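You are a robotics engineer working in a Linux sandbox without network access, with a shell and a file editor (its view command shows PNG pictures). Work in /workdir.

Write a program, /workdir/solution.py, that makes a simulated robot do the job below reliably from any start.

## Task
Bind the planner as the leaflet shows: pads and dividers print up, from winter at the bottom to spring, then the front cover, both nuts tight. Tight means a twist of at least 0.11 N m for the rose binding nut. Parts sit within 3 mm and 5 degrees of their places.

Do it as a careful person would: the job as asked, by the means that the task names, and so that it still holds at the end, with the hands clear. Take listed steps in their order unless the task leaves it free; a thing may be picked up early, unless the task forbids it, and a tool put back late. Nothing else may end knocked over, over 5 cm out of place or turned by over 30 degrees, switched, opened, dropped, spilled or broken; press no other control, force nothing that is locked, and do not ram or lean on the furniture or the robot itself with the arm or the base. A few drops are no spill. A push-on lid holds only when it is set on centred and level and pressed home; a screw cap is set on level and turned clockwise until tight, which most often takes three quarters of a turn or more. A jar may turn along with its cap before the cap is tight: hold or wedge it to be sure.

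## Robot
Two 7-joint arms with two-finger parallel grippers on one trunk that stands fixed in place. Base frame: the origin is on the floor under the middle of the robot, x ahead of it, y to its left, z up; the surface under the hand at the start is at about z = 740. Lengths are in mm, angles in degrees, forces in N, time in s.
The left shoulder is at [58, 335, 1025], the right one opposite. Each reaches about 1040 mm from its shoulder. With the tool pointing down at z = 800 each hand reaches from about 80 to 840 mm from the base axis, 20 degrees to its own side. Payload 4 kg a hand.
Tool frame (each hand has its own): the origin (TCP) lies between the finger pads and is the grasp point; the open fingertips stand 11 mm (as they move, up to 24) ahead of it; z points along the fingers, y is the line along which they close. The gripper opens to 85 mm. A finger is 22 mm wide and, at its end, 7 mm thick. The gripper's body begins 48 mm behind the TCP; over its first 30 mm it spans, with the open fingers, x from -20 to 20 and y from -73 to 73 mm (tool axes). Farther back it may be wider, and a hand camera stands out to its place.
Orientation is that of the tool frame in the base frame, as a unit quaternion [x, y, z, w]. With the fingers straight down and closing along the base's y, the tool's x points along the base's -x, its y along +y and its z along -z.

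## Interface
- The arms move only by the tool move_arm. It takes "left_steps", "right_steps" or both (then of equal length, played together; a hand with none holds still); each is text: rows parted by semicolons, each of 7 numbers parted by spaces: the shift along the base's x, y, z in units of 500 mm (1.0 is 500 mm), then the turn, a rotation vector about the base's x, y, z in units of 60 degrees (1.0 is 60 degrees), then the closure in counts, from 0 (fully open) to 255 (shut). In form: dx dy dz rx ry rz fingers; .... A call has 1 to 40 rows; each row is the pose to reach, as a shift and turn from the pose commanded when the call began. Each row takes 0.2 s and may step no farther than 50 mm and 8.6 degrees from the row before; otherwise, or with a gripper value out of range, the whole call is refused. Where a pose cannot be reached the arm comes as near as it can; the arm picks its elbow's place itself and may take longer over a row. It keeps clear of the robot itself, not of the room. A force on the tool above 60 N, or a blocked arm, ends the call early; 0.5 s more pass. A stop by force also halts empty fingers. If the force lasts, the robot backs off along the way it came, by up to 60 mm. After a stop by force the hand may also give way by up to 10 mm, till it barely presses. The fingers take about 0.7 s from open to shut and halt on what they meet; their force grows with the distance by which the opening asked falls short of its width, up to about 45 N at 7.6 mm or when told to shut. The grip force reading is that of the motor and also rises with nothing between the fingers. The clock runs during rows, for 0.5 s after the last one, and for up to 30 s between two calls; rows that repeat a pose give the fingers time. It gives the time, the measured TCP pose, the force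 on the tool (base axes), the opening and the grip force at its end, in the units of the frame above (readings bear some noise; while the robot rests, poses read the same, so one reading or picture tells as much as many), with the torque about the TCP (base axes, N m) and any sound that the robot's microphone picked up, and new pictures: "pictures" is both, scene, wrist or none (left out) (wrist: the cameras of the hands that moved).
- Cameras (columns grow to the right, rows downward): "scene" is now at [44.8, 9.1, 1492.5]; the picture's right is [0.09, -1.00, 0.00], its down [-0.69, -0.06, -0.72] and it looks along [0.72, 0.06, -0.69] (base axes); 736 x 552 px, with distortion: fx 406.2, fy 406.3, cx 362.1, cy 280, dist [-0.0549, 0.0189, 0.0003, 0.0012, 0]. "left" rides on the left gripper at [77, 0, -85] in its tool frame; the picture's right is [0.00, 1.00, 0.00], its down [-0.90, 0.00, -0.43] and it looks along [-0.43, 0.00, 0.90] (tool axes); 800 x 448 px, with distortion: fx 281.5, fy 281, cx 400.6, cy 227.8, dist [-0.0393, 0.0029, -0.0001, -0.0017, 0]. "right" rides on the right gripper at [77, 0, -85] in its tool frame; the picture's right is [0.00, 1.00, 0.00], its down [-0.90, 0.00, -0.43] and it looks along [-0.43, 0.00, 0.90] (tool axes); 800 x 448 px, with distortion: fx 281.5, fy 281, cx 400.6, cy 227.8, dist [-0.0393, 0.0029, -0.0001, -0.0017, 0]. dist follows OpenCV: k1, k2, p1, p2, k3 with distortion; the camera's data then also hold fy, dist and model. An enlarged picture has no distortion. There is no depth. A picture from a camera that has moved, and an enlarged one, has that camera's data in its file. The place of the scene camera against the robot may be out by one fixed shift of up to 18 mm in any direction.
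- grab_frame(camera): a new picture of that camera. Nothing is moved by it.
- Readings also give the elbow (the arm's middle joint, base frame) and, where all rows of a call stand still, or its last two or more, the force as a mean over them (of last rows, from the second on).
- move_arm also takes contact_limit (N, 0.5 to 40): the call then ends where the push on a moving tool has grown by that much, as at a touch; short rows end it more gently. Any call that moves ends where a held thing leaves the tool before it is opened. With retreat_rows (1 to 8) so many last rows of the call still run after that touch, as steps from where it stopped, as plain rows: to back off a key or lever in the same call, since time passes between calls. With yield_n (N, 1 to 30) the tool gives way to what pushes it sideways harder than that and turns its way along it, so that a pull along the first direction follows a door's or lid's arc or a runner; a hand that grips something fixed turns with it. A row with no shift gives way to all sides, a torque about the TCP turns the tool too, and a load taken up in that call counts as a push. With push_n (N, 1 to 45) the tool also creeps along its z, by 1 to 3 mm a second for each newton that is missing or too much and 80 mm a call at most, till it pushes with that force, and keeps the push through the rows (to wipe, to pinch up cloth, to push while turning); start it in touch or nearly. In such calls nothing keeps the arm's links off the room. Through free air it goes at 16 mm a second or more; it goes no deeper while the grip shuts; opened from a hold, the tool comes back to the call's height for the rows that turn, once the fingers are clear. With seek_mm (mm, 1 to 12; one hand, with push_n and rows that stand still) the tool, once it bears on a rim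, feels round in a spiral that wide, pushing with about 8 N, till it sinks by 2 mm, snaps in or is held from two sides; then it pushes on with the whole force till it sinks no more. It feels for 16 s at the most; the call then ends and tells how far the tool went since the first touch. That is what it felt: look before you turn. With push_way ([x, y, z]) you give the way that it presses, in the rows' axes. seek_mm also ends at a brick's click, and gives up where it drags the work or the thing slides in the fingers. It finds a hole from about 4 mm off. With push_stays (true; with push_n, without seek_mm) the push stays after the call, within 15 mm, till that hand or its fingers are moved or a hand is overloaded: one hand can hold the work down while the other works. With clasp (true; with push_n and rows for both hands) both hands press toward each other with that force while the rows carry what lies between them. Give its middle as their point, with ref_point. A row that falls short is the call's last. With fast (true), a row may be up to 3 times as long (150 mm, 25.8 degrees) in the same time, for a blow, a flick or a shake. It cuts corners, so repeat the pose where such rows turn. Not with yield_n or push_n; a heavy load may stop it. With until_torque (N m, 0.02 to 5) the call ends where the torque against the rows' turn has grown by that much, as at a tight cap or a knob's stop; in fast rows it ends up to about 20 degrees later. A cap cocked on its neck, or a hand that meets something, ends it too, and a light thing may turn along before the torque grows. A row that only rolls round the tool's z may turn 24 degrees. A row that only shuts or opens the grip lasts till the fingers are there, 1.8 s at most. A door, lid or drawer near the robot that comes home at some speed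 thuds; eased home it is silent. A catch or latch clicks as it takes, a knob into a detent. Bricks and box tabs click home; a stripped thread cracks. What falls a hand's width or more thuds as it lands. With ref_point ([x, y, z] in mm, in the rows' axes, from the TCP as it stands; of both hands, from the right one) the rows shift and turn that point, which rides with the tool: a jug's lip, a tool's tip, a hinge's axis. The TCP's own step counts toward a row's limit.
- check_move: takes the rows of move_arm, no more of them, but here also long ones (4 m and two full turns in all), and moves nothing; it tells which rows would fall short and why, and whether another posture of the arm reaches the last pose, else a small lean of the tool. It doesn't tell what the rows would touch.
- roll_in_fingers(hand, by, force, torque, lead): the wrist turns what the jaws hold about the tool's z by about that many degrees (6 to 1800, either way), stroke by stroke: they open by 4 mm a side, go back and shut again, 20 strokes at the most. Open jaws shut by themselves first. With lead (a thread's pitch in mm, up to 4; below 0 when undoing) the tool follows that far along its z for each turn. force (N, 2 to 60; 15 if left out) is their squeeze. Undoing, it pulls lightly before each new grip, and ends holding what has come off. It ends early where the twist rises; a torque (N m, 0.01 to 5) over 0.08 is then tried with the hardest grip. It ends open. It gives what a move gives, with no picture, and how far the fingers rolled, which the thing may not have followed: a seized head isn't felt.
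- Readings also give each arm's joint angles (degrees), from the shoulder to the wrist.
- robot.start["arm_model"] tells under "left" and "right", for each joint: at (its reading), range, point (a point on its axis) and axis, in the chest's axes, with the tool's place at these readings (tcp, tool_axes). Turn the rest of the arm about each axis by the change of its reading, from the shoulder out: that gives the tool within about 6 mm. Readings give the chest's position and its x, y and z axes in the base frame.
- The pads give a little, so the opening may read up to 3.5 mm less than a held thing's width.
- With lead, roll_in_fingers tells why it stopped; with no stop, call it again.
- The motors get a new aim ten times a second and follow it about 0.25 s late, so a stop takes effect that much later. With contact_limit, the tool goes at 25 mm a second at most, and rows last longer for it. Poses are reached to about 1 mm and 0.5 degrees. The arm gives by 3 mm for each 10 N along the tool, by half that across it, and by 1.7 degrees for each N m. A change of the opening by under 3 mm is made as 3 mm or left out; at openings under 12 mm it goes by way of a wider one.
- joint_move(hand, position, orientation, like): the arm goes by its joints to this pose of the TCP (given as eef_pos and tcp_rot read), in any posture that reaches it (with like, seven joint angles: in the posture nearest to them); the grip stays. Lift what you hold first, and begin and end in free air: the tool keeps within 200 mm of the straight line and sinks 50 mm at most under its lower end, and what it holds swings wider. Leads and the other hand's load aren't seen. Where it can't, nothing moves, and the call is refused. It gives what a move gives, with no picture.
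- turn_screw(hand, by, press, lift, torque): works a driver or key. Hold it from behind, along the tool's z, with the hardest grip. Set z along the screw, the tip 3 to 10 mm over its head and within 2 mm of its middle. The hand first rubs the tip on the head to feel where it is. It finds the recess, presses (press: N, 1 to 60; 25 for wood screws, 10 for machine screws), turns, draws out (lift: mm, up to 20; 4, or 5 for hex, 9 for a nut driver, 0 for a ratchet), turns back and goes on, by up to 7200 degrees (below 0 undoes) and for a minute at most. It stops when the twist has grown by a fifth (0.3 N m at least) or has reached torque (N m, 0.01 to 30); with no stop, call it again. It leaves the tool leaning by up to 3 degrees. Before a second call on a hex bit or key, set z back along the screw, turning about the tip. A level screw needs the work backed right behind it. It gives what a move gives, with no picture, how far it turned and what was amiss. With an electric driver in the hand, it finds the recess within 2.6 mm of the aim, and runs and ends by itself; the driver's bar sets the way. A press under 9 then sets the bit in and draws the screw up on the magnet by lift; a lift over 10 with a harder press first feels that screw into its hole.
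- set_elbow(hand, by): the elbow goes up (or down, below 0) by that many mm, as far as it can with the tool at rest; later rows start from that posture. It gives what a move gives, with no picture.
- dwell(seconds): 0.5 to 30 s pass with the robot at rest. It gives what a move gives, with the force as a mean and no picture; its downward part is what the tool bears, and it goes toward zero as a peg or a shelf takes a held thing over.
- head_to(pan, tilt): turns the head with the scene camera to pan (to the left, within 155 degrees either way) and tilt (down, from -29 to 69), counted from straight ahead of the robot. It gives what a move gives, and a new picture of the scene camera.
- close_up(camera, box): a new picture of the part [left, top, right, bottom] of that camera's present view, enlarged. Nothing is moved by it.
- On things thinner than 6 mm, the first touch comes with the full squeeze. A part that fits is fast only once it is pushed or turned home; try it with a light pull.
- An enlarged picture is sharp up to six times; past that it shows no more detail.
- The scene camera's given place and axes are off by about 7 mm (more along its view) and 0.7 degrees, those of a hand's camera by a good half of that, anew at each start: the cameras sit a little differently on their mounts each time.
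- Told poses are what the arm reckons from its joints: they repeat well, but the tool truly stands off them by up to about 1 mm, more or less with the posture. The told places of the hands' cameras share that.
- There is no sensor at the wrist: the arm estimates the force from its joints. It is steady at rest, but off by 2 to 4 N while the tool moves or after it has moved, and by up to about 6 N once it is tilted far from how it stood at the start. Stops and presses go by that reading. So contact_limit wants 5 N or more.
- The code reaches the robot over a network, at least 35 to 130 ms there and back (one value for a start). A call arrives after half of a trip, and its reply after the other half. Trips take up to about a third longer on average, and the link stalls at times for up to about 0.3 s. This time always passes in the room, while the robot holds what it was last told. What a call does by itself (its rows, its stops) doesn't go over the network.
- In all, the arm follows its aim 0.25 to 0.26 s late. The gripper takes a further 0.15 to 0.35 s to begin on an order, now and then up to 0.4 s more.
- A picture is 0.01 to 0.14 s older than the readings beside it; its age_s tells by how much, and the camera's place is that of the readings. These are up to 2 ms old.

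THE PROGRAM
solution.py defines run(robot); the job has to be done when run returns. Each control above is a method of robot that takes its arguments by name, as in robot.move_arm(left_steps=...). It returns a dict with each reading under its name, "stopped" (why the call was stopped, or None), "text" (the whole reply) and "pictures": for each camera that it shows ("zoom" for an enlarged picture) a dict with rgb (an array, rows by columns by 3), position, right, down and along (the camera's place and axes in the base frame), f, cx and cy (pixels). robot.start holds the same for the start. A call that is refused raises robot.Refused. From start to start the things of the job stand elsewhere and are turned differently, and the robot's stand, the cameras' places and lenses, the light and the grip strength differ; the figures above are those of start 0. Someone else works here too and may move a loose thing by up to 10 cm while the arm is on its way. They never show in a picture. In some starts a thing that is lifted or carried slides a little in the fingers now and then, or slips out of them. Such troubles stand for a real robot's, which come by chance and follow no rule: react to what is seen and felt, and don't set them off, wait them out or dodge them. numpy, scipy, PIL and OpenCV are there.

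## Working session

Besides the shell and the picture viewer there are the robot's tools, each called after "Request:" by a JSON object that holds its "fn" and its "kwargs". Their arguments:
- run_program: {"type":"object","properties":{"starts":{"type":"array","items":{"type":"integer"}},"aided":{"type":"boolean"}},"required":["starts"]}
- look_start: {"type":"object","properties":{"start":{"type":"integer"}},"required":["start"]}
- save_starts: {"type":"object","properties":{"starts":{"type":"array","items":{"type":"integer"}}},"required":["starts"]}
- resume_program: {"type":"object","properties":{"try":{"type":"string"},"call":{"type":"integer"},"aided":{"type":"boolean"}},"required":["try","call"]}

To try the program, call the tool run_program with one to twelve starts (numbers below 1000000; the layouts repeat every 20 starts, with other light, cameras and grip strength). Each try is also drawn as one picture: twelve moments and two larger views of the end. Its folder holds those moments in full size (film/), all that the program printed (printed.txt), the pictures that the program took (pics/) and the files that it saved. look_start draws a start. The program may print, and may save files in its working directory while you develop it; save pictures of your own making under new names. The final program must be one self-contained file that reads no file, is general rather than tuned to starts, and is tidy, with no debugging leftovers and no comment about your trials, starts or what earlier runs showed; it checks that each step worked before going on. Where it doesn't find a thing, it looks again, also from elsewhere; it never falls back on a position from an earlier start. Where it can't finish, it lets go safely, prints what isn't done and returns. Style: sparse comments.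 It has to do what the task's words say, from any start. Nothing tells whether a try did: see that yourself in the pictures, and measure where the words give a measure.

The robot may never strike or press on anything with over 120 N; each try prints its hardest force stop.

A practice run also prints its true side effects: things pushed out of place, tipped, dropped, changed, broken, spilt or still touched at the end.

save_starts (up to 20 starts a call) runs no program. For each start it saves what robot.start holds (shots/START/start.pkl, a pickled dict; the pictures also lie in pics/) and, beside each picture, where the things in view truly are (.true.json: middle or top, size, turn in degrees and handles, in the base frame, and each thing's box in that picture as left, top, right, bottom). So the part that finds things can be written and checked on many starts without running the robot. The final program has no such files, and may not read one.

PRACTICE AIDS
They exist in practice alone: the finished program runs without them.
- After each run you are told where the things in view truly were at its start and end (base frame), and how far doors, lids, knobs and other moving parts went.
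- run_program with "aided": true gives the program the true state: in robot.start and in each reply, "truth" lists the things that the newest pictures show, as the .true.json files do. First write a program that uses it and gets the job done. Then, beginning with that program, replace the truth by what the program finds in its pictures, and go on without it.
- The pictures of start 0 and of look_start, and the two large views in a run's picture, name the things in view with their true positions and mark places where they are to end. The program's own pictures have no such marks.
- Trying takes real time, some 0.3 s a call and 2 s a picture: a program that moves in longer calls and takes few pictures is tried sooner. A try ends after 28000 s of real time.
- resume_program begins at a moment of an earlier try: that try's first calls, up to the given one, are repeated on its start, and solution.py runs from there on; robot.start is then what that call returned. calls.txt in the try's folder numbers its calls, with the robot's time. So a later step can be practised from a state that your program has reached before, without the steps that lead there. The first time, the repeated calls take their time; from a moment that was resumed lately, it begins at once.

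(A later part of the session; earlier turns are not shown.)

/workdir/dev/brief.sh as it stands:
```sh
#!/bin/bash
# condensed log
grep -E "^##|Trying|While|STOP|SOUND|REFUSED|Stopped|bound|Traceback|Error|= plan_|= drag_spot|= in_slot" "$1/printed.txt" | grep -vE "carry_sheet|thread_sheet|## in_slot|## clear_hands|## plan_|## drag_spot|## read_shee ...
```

```bash
cd /workdir; dev/brief.sh runs/017_start18 260 | tail -60; echo; tail -20 runs/017_start18/printed.txt | cut -c1-300
```

```text
## survey ()
## bind (winter pad)
## DROP winter pad row 27 at [617.81 25.85 922. ]
Trying again: dropped on purpose
## bind (winter pad)
 = in_slot False
Stopped: the winter pad is not on the table

 61 pic grab_frame right
 62 t=109.1 join r p[ 589.9 -280.5 1010. ] q[ -1  33 -12  69   6  79 -10] F[-1.1 -0.7  0.2] T[ 0.19 -0.21 -0.08] w85.2 g0 
   = find_stray (0.15, [594.17  24.6  760.36], [[-0.47 -0.88  0.09] [ 0.88 -0.46  0.08] [-0.03  0.11  0.99]])
 63 t=114.4 move l p[ 626.9  -41.  1009.2] q[ 40  38  -3  66  24  57 -52] F[ 0.1 -2.4 -0.9] T[ 0.26 -0.16  0.14] w85.2 g0 
 64 pic grab_frame left
 65 t=116.8 move l p[ 557.5  190.5 1008.9] q[ 19  14  -4 104  19  37 -35] F[-0.2 -2.2  0.7] T[ 0.23 -0.06  0.24] w85.2 g0 
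 66 pic grab_frame left
 67 t=119.0 move l p[ 648.4  399.2 1008.9] q[-16  23  -9  92   0  38   8] F[ 0.  -0.5  0.5] T[-0.01 -0.02  0.09] w85.2 g0 
 68 pic grab_frame left
 69 t=121.9 join l p[ 589.5  279.9 1009.9] q[ 0 32 -9 69  5 79 -9] F[ 0.4 -0.2  0.1] T[0.05 0.05 0.  ] w85.2 g0 
 70 t=124.9 move r p[ 627.6   79.9 1008.8] q[ 43  42  -2  59  24  61 -53] F[-0.1  0.3  1.6] T[-0.08 -0.06 -0.14] w85.2 g0 
 71 pic grab_frame right
 72 t=127.3 move r p[ 557.8 -150.9 1008.5] q[ 24  16  -3 102  21  39 -40] F[-0.4  0.   0.5] T[-0.22  0.11 -0.08] w85.2 g0 
 73 pic grab_frame right
 74 t=129.5 move r p[ 647.5 -360.4 1009. ] q[-10  22  -8  93   2  37   2] F[0.2 0.6 0.6] T[-0.1  -0.01 -0.17] w85.2 g0 
 75 pic grab_frame right
 76 t=132.4 join r p[ 590.6 -280.4 1010.5] q[ -1  33 -11  69   6  79  -9] F[ 0.2 -0.1  1. ] T[ 0.08 -0.11 -0.09] w85.2 g0 
   = find_stray (0.16, [594.64  22.23 761.15], [[-0.48 -0.87  0.12] [ 0.88 -0.48 -0.01] [ 0.06  0.1   0.99]])
Stopped: the winter pad is not on the table
                                                                                                                                                                                                                                                                                                            
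```

```bash
cd /workdir; sed -n 1,520p dev/sol.py
```

```text
"""Binds the season planner: nine sheets onto the two posts, then both nuts."""
from collections import namedtuple
from contextlib import suppress
from itertools import permutations, product

import cv2
import numpy as np
from scipy.optimize import least_squares, linear_sum_assignment
from scipy.spatial.distance import cdist
from scipy.spatial.transform import Rotation

X, Y, Z = np.eye(3)

# Sizes in mm, heights in the base frame.
TABLE = 740.0
JIG_TOP, POST_TOP, SLOT_FLOOR = TABLE + 38, TABLE + 77, TABLE + 8
BACK_COVER = np.array([113.0, 158.0])
POST_AHEAD, POST_GAP, HOLE, TAB, SLOT_PITCH = 41.5, 80.0, 3.9, 14.0, 40.0
NUT_RADIUS, NUT_FACE, NUT_HEIGHT, THREAD_PITCH = 11.5, 10.52, 12.0, 1.0

Sheet = namedtuple("Sheet", "name colour length depth thick")
SEASONS = {"winter": "blue", "autumn": "orange", "summer": "yellow", "spring": "green"}
PADS = [Sheet(season + " pad", colour, 150, 105, 5) for season, colour in SEASONS.items()]
DIVIDERS = [Sheet(season + " divider", colour, 150, 105, 2) for season, colour in SEASONS.items()]
FRONT_COVER = Sheet("front cover", "pink", 158, 113, 3)
ORDER = [sheet for pair in zip(PADS, DIVIDERS) for sheet in pair] + [FRONT_COVER]

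# Colour: hue, its full and its last tolerance, least and full chroma.
COLOURS = {
    "orange": (24, 8, 16, 0.1, 0.45), "yellow": (56, 16, 26, 0.1, 0.4), "green": (130, 25, 55, 0.04, 0.2),
    "blue": (218, 15, 40, 0.12, 0.36), "pink": (338, 15, 35, 0.1, 0.35), "gold": (41, 10, 20, 0.15, 0.4),
    "rose": (17, 10, 20, 0.03, 0.14),
}
TABLE_TINT = np.array([0.83, 1.0, 1.2])

# The hand, in tool axes.
CAMERA = np.array([77.0, 0.0, -85.0])
WRIST, FINGERTIP, FINGER_HALF = 309.5, 23.7, 11.0
REACH = 710.0
SHUT, AJAR, LOOSE = 0.0, 26.0, 34.0
ELBOW_UP = [7, 45, 0, 70, 0, 70, -7]


class Retry(Exception):
    """A step did not work and may be tried again."""


class Stuck(Exception):
    """The job cannot be finished."""


# ---------------------------------------------------------------- geometry

def unit(v):
    return np.asarray(v, float) / np.linalg.norm(v)


def turn(axis, degrees):
    return Rotation.from_rotvec(unit(axis) * degrees, degrees=True).as_matrix()


def turn_between(start, end):
    return Rotation.from_matrix(end @ start.T).as_rotvec(degrees=True)


def heading(degrees):
    return turn(Z, degrees) @ X


def bearing(v):
    return np.degrees(np.arctan2(v[1], v[0]))


def level(v):
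    return v * (1, 1, 0)


def frame(z, y):
    return np.column_stack([np.cross(y, z), y, z])


def leaning(lean, yaw=0.0):
    """Tool pointing down, tipped forward by `lean`, with its camera on the far side."""
    return turn(Z, yaw) @ turn(Y, -lean) @ frame(-Z, -Y)


def twist(axes):
    """Bearing of the hand's camera once the tool is swung straight down."""
    return bearing(Rotation.align_vectors([-Z], [axes[:, 2]])[0].apply(axes[:, 0]))


def wrapped(degrees):
    return (degrees + 180) % 360 - 180


Box = namedtuple("Box", "centre axes half")


def block(centre, yaw, half_x, half_y, top):
    """A box that stands on the table."""
    return Box(np.r_[centre[:2], TABLE], turn(Z, yaw), np.array([half_x, half_y, top - TABLE]))


def distances(points, boxes):
    """How far each point is from the nearest box; below zero inside."""
    least = np.full(points.shape[:-1], np.inf)
    for box in boxes:
        gaps = np.abs((points - box.centre) @ box.axes) - box.half
        least = np.minimum(least, np.linalg.norm(np.maximum(gaps, 0), axis=-1) + np.minimum(gaps.max(-1), 0))
    return least


def clearance(points, boxes):
    return distances(points, boxes).min()


def plane(origin, a, b, half_a, half_b, step):
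    """Grid of points, rows along a and columns along b."""
    rows, cols = (np.arange(-round(h / step), round(h / step) + 1) * step for h in (half_a, half_b))
    return origin + rows[:, None, None] * a + cols[None, :, None] * b


def outline(sheet, grow=0.0, count=8):
    """Points round the sheet in its own frame (x along the long edges), and their outward normals."""
    half = np.array([sheet.length, sheet.depth, 0]) / 2
    steps = (np.arange(count) + 0.5) / count * 2 - 1
    spots = [(sign * side + share * along, sign * side)
             for side, along in ((X, Y), (Y, X)) for sign in (-1, 1) for share in steps]
    points, normals = np.array(spots).transpose(1, 0, 2)
    return points * (half + grow), normals


def ramp(values, low, high):
    return np.clip((values - low) / (high - low), 0, 1)


def peak(score):
    return np.unravel_index(np.argmax(score), score.shape)


def disc(radius, step, inner=-1.0):
    span = np.arange(-np.ceil(radius / step), np.ceil(radius / step) + 1) * step
    r = np.hypot(span[:, None], span)
    mask = ((r <= radius) & (r >= inner)).astype(np.float32)
    return mask / mask.sum()


# ---------------------------------------------------------------- pictures

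class Eye:
    """Corrections for one camera: its mount (shift and turn in camera axes) and its colour gains."""

    def __init__(self):
        self.mount, self.gain = np.zeros(6), np.ones(3, np.float32)

    def balance(self, view):
        grid = plane(np.array([700, 0, TABLE]), X, Y, 160, 450, 4)
        seen = view.sample(cv2.GaussianBlur(view.raw, (0, 0), 2), grid)[view.sees(grid)]
        seen = seen[(seen.min(1) > 0.12) & (seen.max(1) < 0.95)]
        tints = np.log(seen / seen[:, 1:2] / TABLE_TINT)[:, ::2]
        counts, reds, blues = np.histogram2d(*tints.T, 60, [[-0.6, 0.6]] * 2)
        row, col = peak(cv2.GaussianBlur(counts, (0, 0), 1.5))
        gain = np.exp(-np.array([reds[row] + 0.01, 0, blues[col] + 0.01]))
        self.gain = (gain / gain.mean()).astype(np.float32)


class View:
    """A picture with its camera."""

    def __init__(self, picture, eye):
        self.eye = eye
        self.raw = np.asarray(picture["rgb"], np.float32) / 255
        self.size = np.array(self.raw.shape[1::-1])
        self.told_at = np.array(picture["position"], float)
        axes = np.array([picture[key] for key in ("right", "down", "along")], float).T
        self.told_axes = Rotation.from_matrix(axes).as_matrix()
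        self.focal = np.array([picture["f"], picture.get("fy") or picture["f"]], float)
        self.centre = np.array([picture["cx"], picture["cy"]], float)
        self.dist = np.zeros(5) if picture.get("dist") is None else np.array(picture["dist"], float)

    @property
    def at(self):
        return self.told_at + self.told_axes @ self.eye.mount[:3]

    @property
    def axes(self):
        return self.told_axes @ Rotation.from_rotvec(self.eye.mount[3:], degrees=True).as_matrix()

    def rgb(self, blur=0.7):
        return cv2.GaussianBlur(self.raw * self.eye.gain, (0, 0), blur)

    def project(self, points):
        d = (np.asarray(points, float) - self.at) @ self.axes
        x, y = (np.clip(d[..., i] / np.maximum(d[..., 2], 1), -2, 2) for i in (0, 1))
        k1, k2, p1, p2, k3 = self.dist
        r = x * x + y * y
        g = 1 + r * (k1 + r * (k2 + r * k3))
        bent = [x * g + 2 * p1 * x * y + p2 * (r + 2 * x * x), y * g + p1 * (r + 2 * y * y) + 2 * p2 * x * y]
        return self.centre + self.focal * np.stack(bent, -1)

    def sees(self, points, margin=2):
        uv = self.project(points)
        return np.all((uv > margin) & (uv < self.size - 1 - margin), axis=-1)

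    def sample(self, image, points):
        """The image at a rows x columns array of points."""
        uv = self.project(points).astype(np.float32)
        return cv2.remap(image, uv[..., 0], uv[..., 1], cv2.INTER_LINEAR)

    def likeness(self, colour):
        hue, saturation, value = cv2.split(cv2.cvtColor(self.rgb(), cv2.COLOR_RGB2HSV))
        middle, near, far, least, full = COLOURS[colour]
        return (ramp(np.abs(wrapped(hue - middle)), far, near) * ramp(saturation * value, least, full)).astype(np.float32)

    def rescaled(self, points, factor):
        """The points moved along their lines of sight."""
        return self.at + (points - self.at) * factor


def find_jig(views):
    """Middle and yaw of the pink back cover, or None."""
    grid = plane(np.array([720, 0, JIG_TOP]), X, Y, 300, 450, 2)
    best, found = 0.7, None
    for view in views:
        pink = (view.sample(view.likeness("pink"), grid) > 0.5).astype(np.uint8)
        pink = cv2.morphologyEx(pink, cv2.MORPH_OPEN, np.ones((5, 5), np.uint8))
        for outline in cv2.findContours(pink, cv2.RETR_EXTERNAL, cv2.CHAIN_APPROX_NONE)[0]:
            (col, row), size, angle = cv2.minAreaRect(outline)
            size = 2 * np.array(size) + 2
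            fit = 4 * cv2.contourArea(outline) / size.prod() - np.abs(np.sort(size) / BACK_COVER - 1).sum()
            if fit > best:
                yaw = -angle + (90 if size[0] < size[1] else 0)
                best, found = fit, (grid[0, 0] + 2 * (row * X + col * Y), (yaw + 90) % 180 - 90)
    return found


def cover_rim(view, centre, yaw):
    """Points on the back cover's outline as the view sees it, and their outward normals."""
    spots = []
    for sign in (-1, 1):
        spots += [(sign * BACK_COVER[0] / 2, s, 0, sign, 0, 0) for s in np.linspace(-58, 58, 16)]
        spots += [(s, sign * BACK_COVER[1] / 2, 0, 0, sign, 0) for s in np.linspace(-36, 36, 12)]
    points, normals = np.array(spots).reshape(-1, 2, 3).transpose(1, 0, 2) @ turn(Z, yaw).T
    facing = np.sum((view.at - centre - points) * normals, 1) > 0
    return centre + points - FRONT_COVER.thick * facing[:, None] * Z, normals


def mark_rim(view, centre, yaw, reach):
    """Where the picture shows that outline: which points, their pixels, and mm per pixel across it."""
    rgb = view.rgb(0.5)
    pink = np.minimum(rgb[..., 0], rgb[..., 2] + 0.1) - rgb[..., 1]
    points, normals = cover_rim(view, centre, yaw)
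    offsets = np.linspace(-reach, reach, 81)
    rays = points[:, None] + offsets[None, :, None] * normals[:, None]
    profiles = view.sample(pink, rays)
    slopes = cv2.GaussianBlur(np.gradient(profiles, axis=1), (0, 1), 2.5)
    used = (profiles[:, :6].mean(1) > 0.08) & (profiles[:, -6:].mean(1) < 0.03) & view.sees(rays).all(1)
    points = (points + offsets[np.argmin(slopes, 1), None] * normals)[used]
    along = view.project(points + np.cross(Z, normals[used])) - view.project(points)
    return used, view.project(points), along[:, ::-1] * (1, -1) / np.sum(along ** 2, 1, keepdims=True)


def calibrate(views, eyes, centre, yaw):
    """Fits the jig's pose and the cameras' mounts to the back cover's outline; also gives the misfit."""
    prior = state = np.r_[centre, yaw, 0, np.zeros(6 * len(eyes))]
    spread = np.r_[50, 50, 1, 20, 0.5, np.tile([3, 3, 5, 0.4, 0.4, 0.4], len(eyes))]

    def misfit(values, marks):
        for eye, mount in zip(eyes, values[5:].reshape(-1, 6)):
            eye.mount = mount.copy()
        parts = []
        for view, (used, pixels, across) in zip(views, marks):
            points, normals = cover_rim(view, values[:3], values[3])
            parts.append(np.sum((view.project((points + values[4] * normals)[used]) - pixels) * across, 1))
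        return np.r_[np.concatenate(parts) / 2, (values - prior) / spread]

    for reach in (18, 6, 3):
        marks = [mark_rim(view, state[:3], state[3], reach) for view in views]
        state = least_squares(misfit, state, args=(marks,), loss="soft_l1", f_scale=0.3).x
        errors = 2 * np.abs(misfit(state, marks)[:-len(state)])
    enough = np.mean([used.mean() for used, _, _ in marks]) > 0.4
    return np.r_[state[:2], JIG_TOP], state[3], np.median(errors) if enough else np.inf


def edge_scores(views, likes, sheet, centre, yaw, reach, step):
    """How well the top edge of the sheet, standing at each place round `centre`, fits the views."""
    along, across = heading(yaw), heading(yaw + 90)
    origin = np.r_[centre[:2], SLOT_FLOOR + sheet.depth]
    half, rim = round(sheet.length / 2 / step), round((sheet.length / 2 + 8) / step)
    grid = plane(origin, along, across, (round(reach[0] / step) + rim) * step, reach[1], step)
    rows = np.arange(rim, len(grid) - rim)
    gap = max(2.0, 1.5 * step)
    total = 0
    for view, like in zip(views, likes):
        side = np.clip((view.at - grid[0]) @ across / 3, -1, 1)
        inner = view.sample(like, grid - side[:, None] * across * max(0, sheet.thick - gap) / 2)
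        low, high = (view.sample(like, grid + s * across * (sheet.thick + gap) / 2) for s in (-1, 1))
        sums = np.cumsum(inner - (low * (1 + side) + high * (1 - side)) / 2, 0)
        total = total + 2 * (sums[rows + half] - sums[rows - half]) - (sums[rows + rim] - sums[rows - rim])
    return (total / (2 * half * len(views))).astype(np.float32), grid[rows]


def find_slots(views, slots, centre, yaws, reach, step=2.0):
    """Best place for a row of slots, given as offset: sheets it may hold. Score, middle, yaw, single scores."""
    sheets = [sheet for sheet in ORDER if any(sheet in options for options in slots.values())]
    likes = {sheet: [view.likeness(sheet.colour) for view in views] for sheet in sheets}
    margin = round(max(map(abs, slots)) / step)
    best = (-np.inf,)
    for yaw in yaws:
        maps = {}
        for sheet in sheets:
            score, places = edge_scores(views, likes[sheet], sheet, centre, yaw, (reach, reach + margin * step), step)
            maps[sheet] = (score + cv2.dilate(score, np.ones((1, 3), np.uint8))) / 2
        cols = np.arange(margin, places.shape[1] - margin)
        each = {(u, sheet): maps[sheet][:, cols + round(u / step)] for u in slots for sheet in slots[u]}
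        total = np.mean([np.max([each[u, sheet] for sheet in slots[u]], 0) for u in slots], 0)
        row, col = peak(total)
        if total[row, col] > best[0]:
            best = total[row, col], places[row, cols[col]], yaw, {key: s[row, col] for key, s in each.items()}
    return best


def find_edge(view, sheet, centre, yaw):
    """One standing sheet near that place: score, middle of its top edge, yaw."""
    likes = [view.likeness(sheet.colour)]
    best = (-np.inf,)
    for trial in yaw + np.arange(-5, 5.1, 0.5):
        score, places = edge_scores([view], likes, sheet, centre, trial, (20, 14), 0.5)
        if score.max() > best[0]:
            best = score.max(), places[peak(score)], trial
    return best


def fit_rim(view, centre, a, b, radii):
    """Circle where the plain colour at radii[0] ends on the way to radii[-1]: middle, radius, share found."""
    angles = np.linspace(0, 2 * np.pi, 48, endpoint=False)
    spokes = np.column_stack([np.cos(angles), np.sin(angles)])
    smooth = view.rgb(1.0)
    for _ in range(2):
        profiles = view.sample(smooth, centre + (spokes @ [a, b])[:, None] * radii[None, :, None])
        slope = np.linalg.norm(np.gradient(profiles, axis=1), axis=2)
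        crest = (slope >= np.roll(slope, 1, 1)) & (slope >= np.roll(slope, -1, 1))
        crest &= slope > np.maximum(0.3 * slope.max(1, keepdims=True), 0.2 * np.median(slope.max(1)))
        found = radii[np.argmax(crest, 1)]
        fit = least_squares(lambda c, rim: np.linalg.norm(rim - c[:2], axis=1) - c[2], [0, 0, np.median(found)],
                            args=(spokes * found[:, None],), loss="cauchy", f_scale=0.15)
        centre = centre + fit.x[:2] @ [a, b]
    return centre, fit.x[2], np.mean(np.abs(fit.fun) < 0.3)


def find_holes(view, middle, a, b):
    """The two punched holes near `middle` in the plane of a and b, in the order of b, or None."""
    step = 0.5
    grid = plane(middle, a, b, 34, 76, step)
    flat = cv2.GaussianBlur(view.sample(view.rgb(), grid), (0, 0), 0.8)
    slope = np.sqrt(sum(np.sum(np.gradient(flat, axis=k) ** 2, 2) for k in (0, 1)))
    slope = np.tanh(slope / (4 * np.median(slope) + 0.02)).astype(np.float32)
    score = cv2.filter2D(slope, -1, disc(HOLE + 0.5, step, HOLE - 0.5)) - cv2.filter2D(slope, -1, disc(8, step, 6))
    score *= view.sees(grid, 20)
    spots = np.argwhere((score == cv2.dilate(score, np.ones((9, 9), np.uint8))) & (score > 0.2))
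    best, found = 0.35, None
    for one, two in permutations(spots, 2):
        rows, cols = step * (two - one)
        if cols > 2 * abs(rows) and abs(np.hypot(rows, cols) - POST_GAP) < 4:
            between = np.linspace(one, two, 60)[8:-8].round().astype(int)
            merit = min(score[tuple(one)], score[tuple(two)]) - slope[tuple(between.T)].mean()
            if merit > best:
                best, found = merit, (grid[tuple(one)], grid[tuple(two)])
    if found is None:
        return None
    holes = np.array([fit_rim(view, hole, a, b, np.linspace(6, 2, 41))[0] for hole in found])
    return view.rescaled(holes, POST_GAP / np.linalg.norm(holes[1] - holes[0]))


def find_tip(view, guess):
    """Middle of a post's gold tip near `guess`, or None."""
    step, below = 0.1, 2.0
    grid = plane(guess - below * Z, X, Y, 9, 9, step)
    gold = view.sample(view.likeness("gold"), grid)
    ring = disc(4.2, step, 3.2)
    span = (np.arange(len(ring)) - len(ring) // 2) * step
    away = unit(level(guess - view.at))
    ring *= span[:, None] * away[0] + span * away[1] > -1.5
    score = cv2.filter2D(gold, -1, disc(2.9, step)) - cv2.filter2D(gold, -1, ring / ring.sum())
    return grid[peak(score)] + below * Z if score.max() > 0.5 else None


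def sheet_rise(view, sheet, middle, a, b):
    """How far the sheet's face lies above the plane through its holes' `middle`, told by its width."""
    offsets = np.linspace(-8, 8, 65)
    width = sheet.length + 0.5
    for sign in (-1, 1):
        points = middle + np.linspace(-8, 3, 12)[:, None] * a + sign * sheet.length / 2 * b
        profile = view.sample(view.rgb(), points[:, None] + sign * offsets[None, :, None] * b).mean(0)
        unlike = np.linalg.norm(profile - profile[:8].mean(0), axis=1)
        width += offsets[np.argmax(unlike > max(0.06, 0.35 * unlike[:52].max()))]
    return (view.at[2] - middle[2]) * (1 - sheet.length / width)


def shows_print(view, middle, a, b):
    face = view.sample(view.rgb(), plane(middle - 38 * a, a, b, 20, 50, 1))
    margin = np.median(view.sample(view.rgb(), plane(middle, a, b, 3, 25, 1)), (0, 1))
    return np.mean(np.linalg.norm(face - margin, axis=2) > 0.22) > 0.08


def find_table_edge(views, jig):
    """The x at which the table ends in front of the jig."""
    grid = plane(np.r_[jig[0] - 240, jig[1], TABLE], X, Y, 110, 160, 1)
    steps = [np.median(np.gradient(view.sample(view.rgb(), grid), axis=0), 1) for view in views]
    return grid[np.argmax(np.median(np.linalg.norm(steps, axis=2), 0)), 0, 0]


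def find_stray(views, sheet, low, high, hidden=()):
    """The sheet lying or leaning any way with its middle between `low` and `high`: score, middle, axes."""
    maps = []
    for view in views:
        colour, rgb = view.likeness(sheet.colour) ** (1 if sheet.colour == "blue" else 0.5), view.rgb()
        for corners in hidden:
            cv2.fillConvexPoly(colour, cv2.convexHull(view.project(corners).astype(np.int32)), 0)
        white = ramp(rgb.min(2), 0.3, 0.5) * ramp(np.ptp(rgb, axis=2), 0.2, 0.12) * (sheet not in DIVIDERS)
        maps.append(np.dstack([colour, np.maximum(colour, 0.8 * white), rgb[..., ::2]]).astype(np.float32))
    body = plane(np.zeros(3), X, Y, 48, 24, 24).reshape(-1, 3)

    def rate(middles, turns, blurred, width):
        inner, outer, axes = outline(sheet, -width)[0], outline(sheet, 1.3 * width)[0], turns.as_matrix()
        points = middles[:, None] + np.r_[inner, outer, body] @ axes.transpose(0, 2, 1)
        marks, weights = [], []
        for view, image in zip(views, blurred):
            rim, beyond, face = np.split(view.sample(image, points), [len(inner), 2 * len(inner)], 1)
            step = ramp(np.abs(rim - beyond)[..., 2:].sum(2), 0.03, 0.25)
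            marks.append(np.mean(rim[..., 0] * (0.5 + step) - beyond[..., 0], 1) * face[..., 1].mean(1))
            sight = middles - view.at
            facing = np.abs(np.sum(sight * axes[..., 2], 1)) / np.linalg.norm(sight, axis=1)
            weights.append(np.minimum(facing, 0.4) * view.sees(middles, 30))
        sunk = np.maximum(TABLE - 3 - points[..., 2], 0)[:, :len(inner)].mean(1)
        outside = np.any((middles < low) | (middles > high), 1)
        return np.sum(np.multiply(marks, weights), 0) / (np.sum(weights, 0) + 0.4) - sunk / 50 - outside

    rng = np.random.default_rng(0)
    shares = rng.random((30000, 6))
    angles = np.column_stack([180 * shares[:, 3], 90 * shares[:, 4] ** 2, 90 * (shares[:, 5] > 0.7)])
    angles[::2, 1] *= -1
    turns = Rotation.from_euler("ZXZ", angles, degrees=True)
    middles = low + (high - low) * shares[:, :3] ** (1, 1, 5)
    middles[:, 2] += np.abs(turns.as_matrix()[:, 2, :2]) @ (sheet.length / 2, sheet.depth / 2)
    for keep, width, rounds in ((500, 12, 30), (150, 6, 50), (40, 3, 100), (10, 2, 150)):
        blurred = [cv2.GaussianBlur(image, (0, 0), width / 3) for image in maps]
        scores = rate(middles, turns, blurred, width)
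        best = np.argsort(-scores)[:keep]
        middles, turns, scores = middles[best], turns[best], scores[best]
        for _ in range(rounds):
            steps = rng.normal(0, width, (keep, 6)) * rng.uniform(0.1, 1.2, (keep, 1))
            trials = middles + steps[:, :3], Rotation.from_rotvec(steps[:, 3:], degrees=True) * turns
            marks = rate(*trials, blurred, width)
            better = (marks > scores)[:, None]
            middles, scores = np.where(better, trials[0], middles), np.maximum(marks, scores)
            turns = Rotation.from_quat(np.where(better, trials[1].as_quat(), turns.as_quat()))
    best = np.argmax(scores)
    return scores[best], middles[best], turns[best].as_matrix()


def find_nuts(views, floor):
    """Nut-sized rose spots resting at that height, as (score, place), the best first."""
    step = 1.5
    grid = plane(np.array([700, 0, floor + 8]), X, Y, 240, 480, step)
    scores, seen = [], []
    for view in views:
        rose = view.sample(view.likeness("rose"), grid)
        score = cv2.filter2D(rose, -1, disc(10, step)) - 1.5 * cv2.filter2D(rose, -1, disc(23, step, 17))
        seen.append(view.sees(grid, 8))
        scores.append(np.maximum(score, 0) * seen[-1])
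    score = cv2.GaussianBlur(np.sum(scores, 0) / np.maximum(np.sum(seen, 0), 1), (0, 0), 1)
    spots = np.argwhere((score == cv2.dilate(score, np.ones((17, 17), np.uint8))) & (score > 0.4))
    return sorted(((score[tuple(s)], grid[tuple(s)] - 8 * Z) for s in spots), key=lambda spot: -spot[0])


def find_nut_face(view, guess, reach):
    """Middle of a nut's round upper face near `guess`, or None."""
    step = 0.25
    rim = round(13 / step)
    grid = plane(guess, X, Y, reach + 13, reach + 13, step)
    flat = cv2.GaussianBlur(view.sample(view.rgb(), grid), (0, 0), 1.3)
    slope = np.sqrt(sum(np.sum(np.gradient(flat, axis=k) ** 2, 2) for k in (0, 1)))
    slope = np.minimum(slope / 0.02, 1).astype(np.float32)
    rose = view.sample(view.likeness("rose"), grid)
    score = cv2.filter2D(slope, -1, disc(12, step, 10)) + cv2.filter2D(rose - slope, -1, disc(8.5, step, 4.5))
    score = score[rim:-rim, rim:-rim]
    centre, radius, share = fit_rim(view, grid[rim:-rim, rim:-rim][peak(score)], X, Y, np.linspace(7.5, 13, 111))
    if score.max() < 0.9 or share < 0.55 or not 9 < radius < 12.5:
        return None
    return view.rescaled(centre, NUT_FACE / radius)


def shows_bore(view, middle, a, b):
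    """Whether the nut's face in the plane of a and b is the one with the threaded hole."""
    grid = plane(middle, a, b, 8, 8, 0.25)
    light, r = view.sample(view.rgb(), grid).sum(2), np.linalg.norm(grid - middle, axis=2)
    return np.percentile(light[r < 3.5], 25) < 0.65 * np.median(light[(r > 5) & (r < 8)])


def find_nut_on_edge(view, guess):
    """Middle and axis of a nut that stands on its rim near `guess`, or None."""
    step = 0.25
    grid = plane(guess, X, Y, 26, 26, step)
    rgb = view.sample(view.rgb(), grid)
    warm = cv2.morphologyEx((rgb[..., 0] > 1.1 * rgb[..., 2]).astype(np.uint8), cv2.MORPH_CLOSE, np.ones((7, 7)))
    for outline in cv2.findContours(warm, cv2.RETR_EXTERNAL, cv2.CHAIN_APPROX_NONE)[0]:
        (col, row), size, angle = cv2.minAreaRect(outline)
        if 10 < min(size) * step < 18 and 19 < max(size) * step < 27:
            return grid[0, 0] + step * (row * X + col * Y), heading(-angle + (90 if size[0] < size[1] else 0))
    return None


# ---------------------------------------------------------------- arms

class Arm:
    """One arm with its hand and camera. Poses are (place, axes) of the tool in the base frame."""

    def __init__(self, robot, name):
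        self.robot, self.name = robot, name
```

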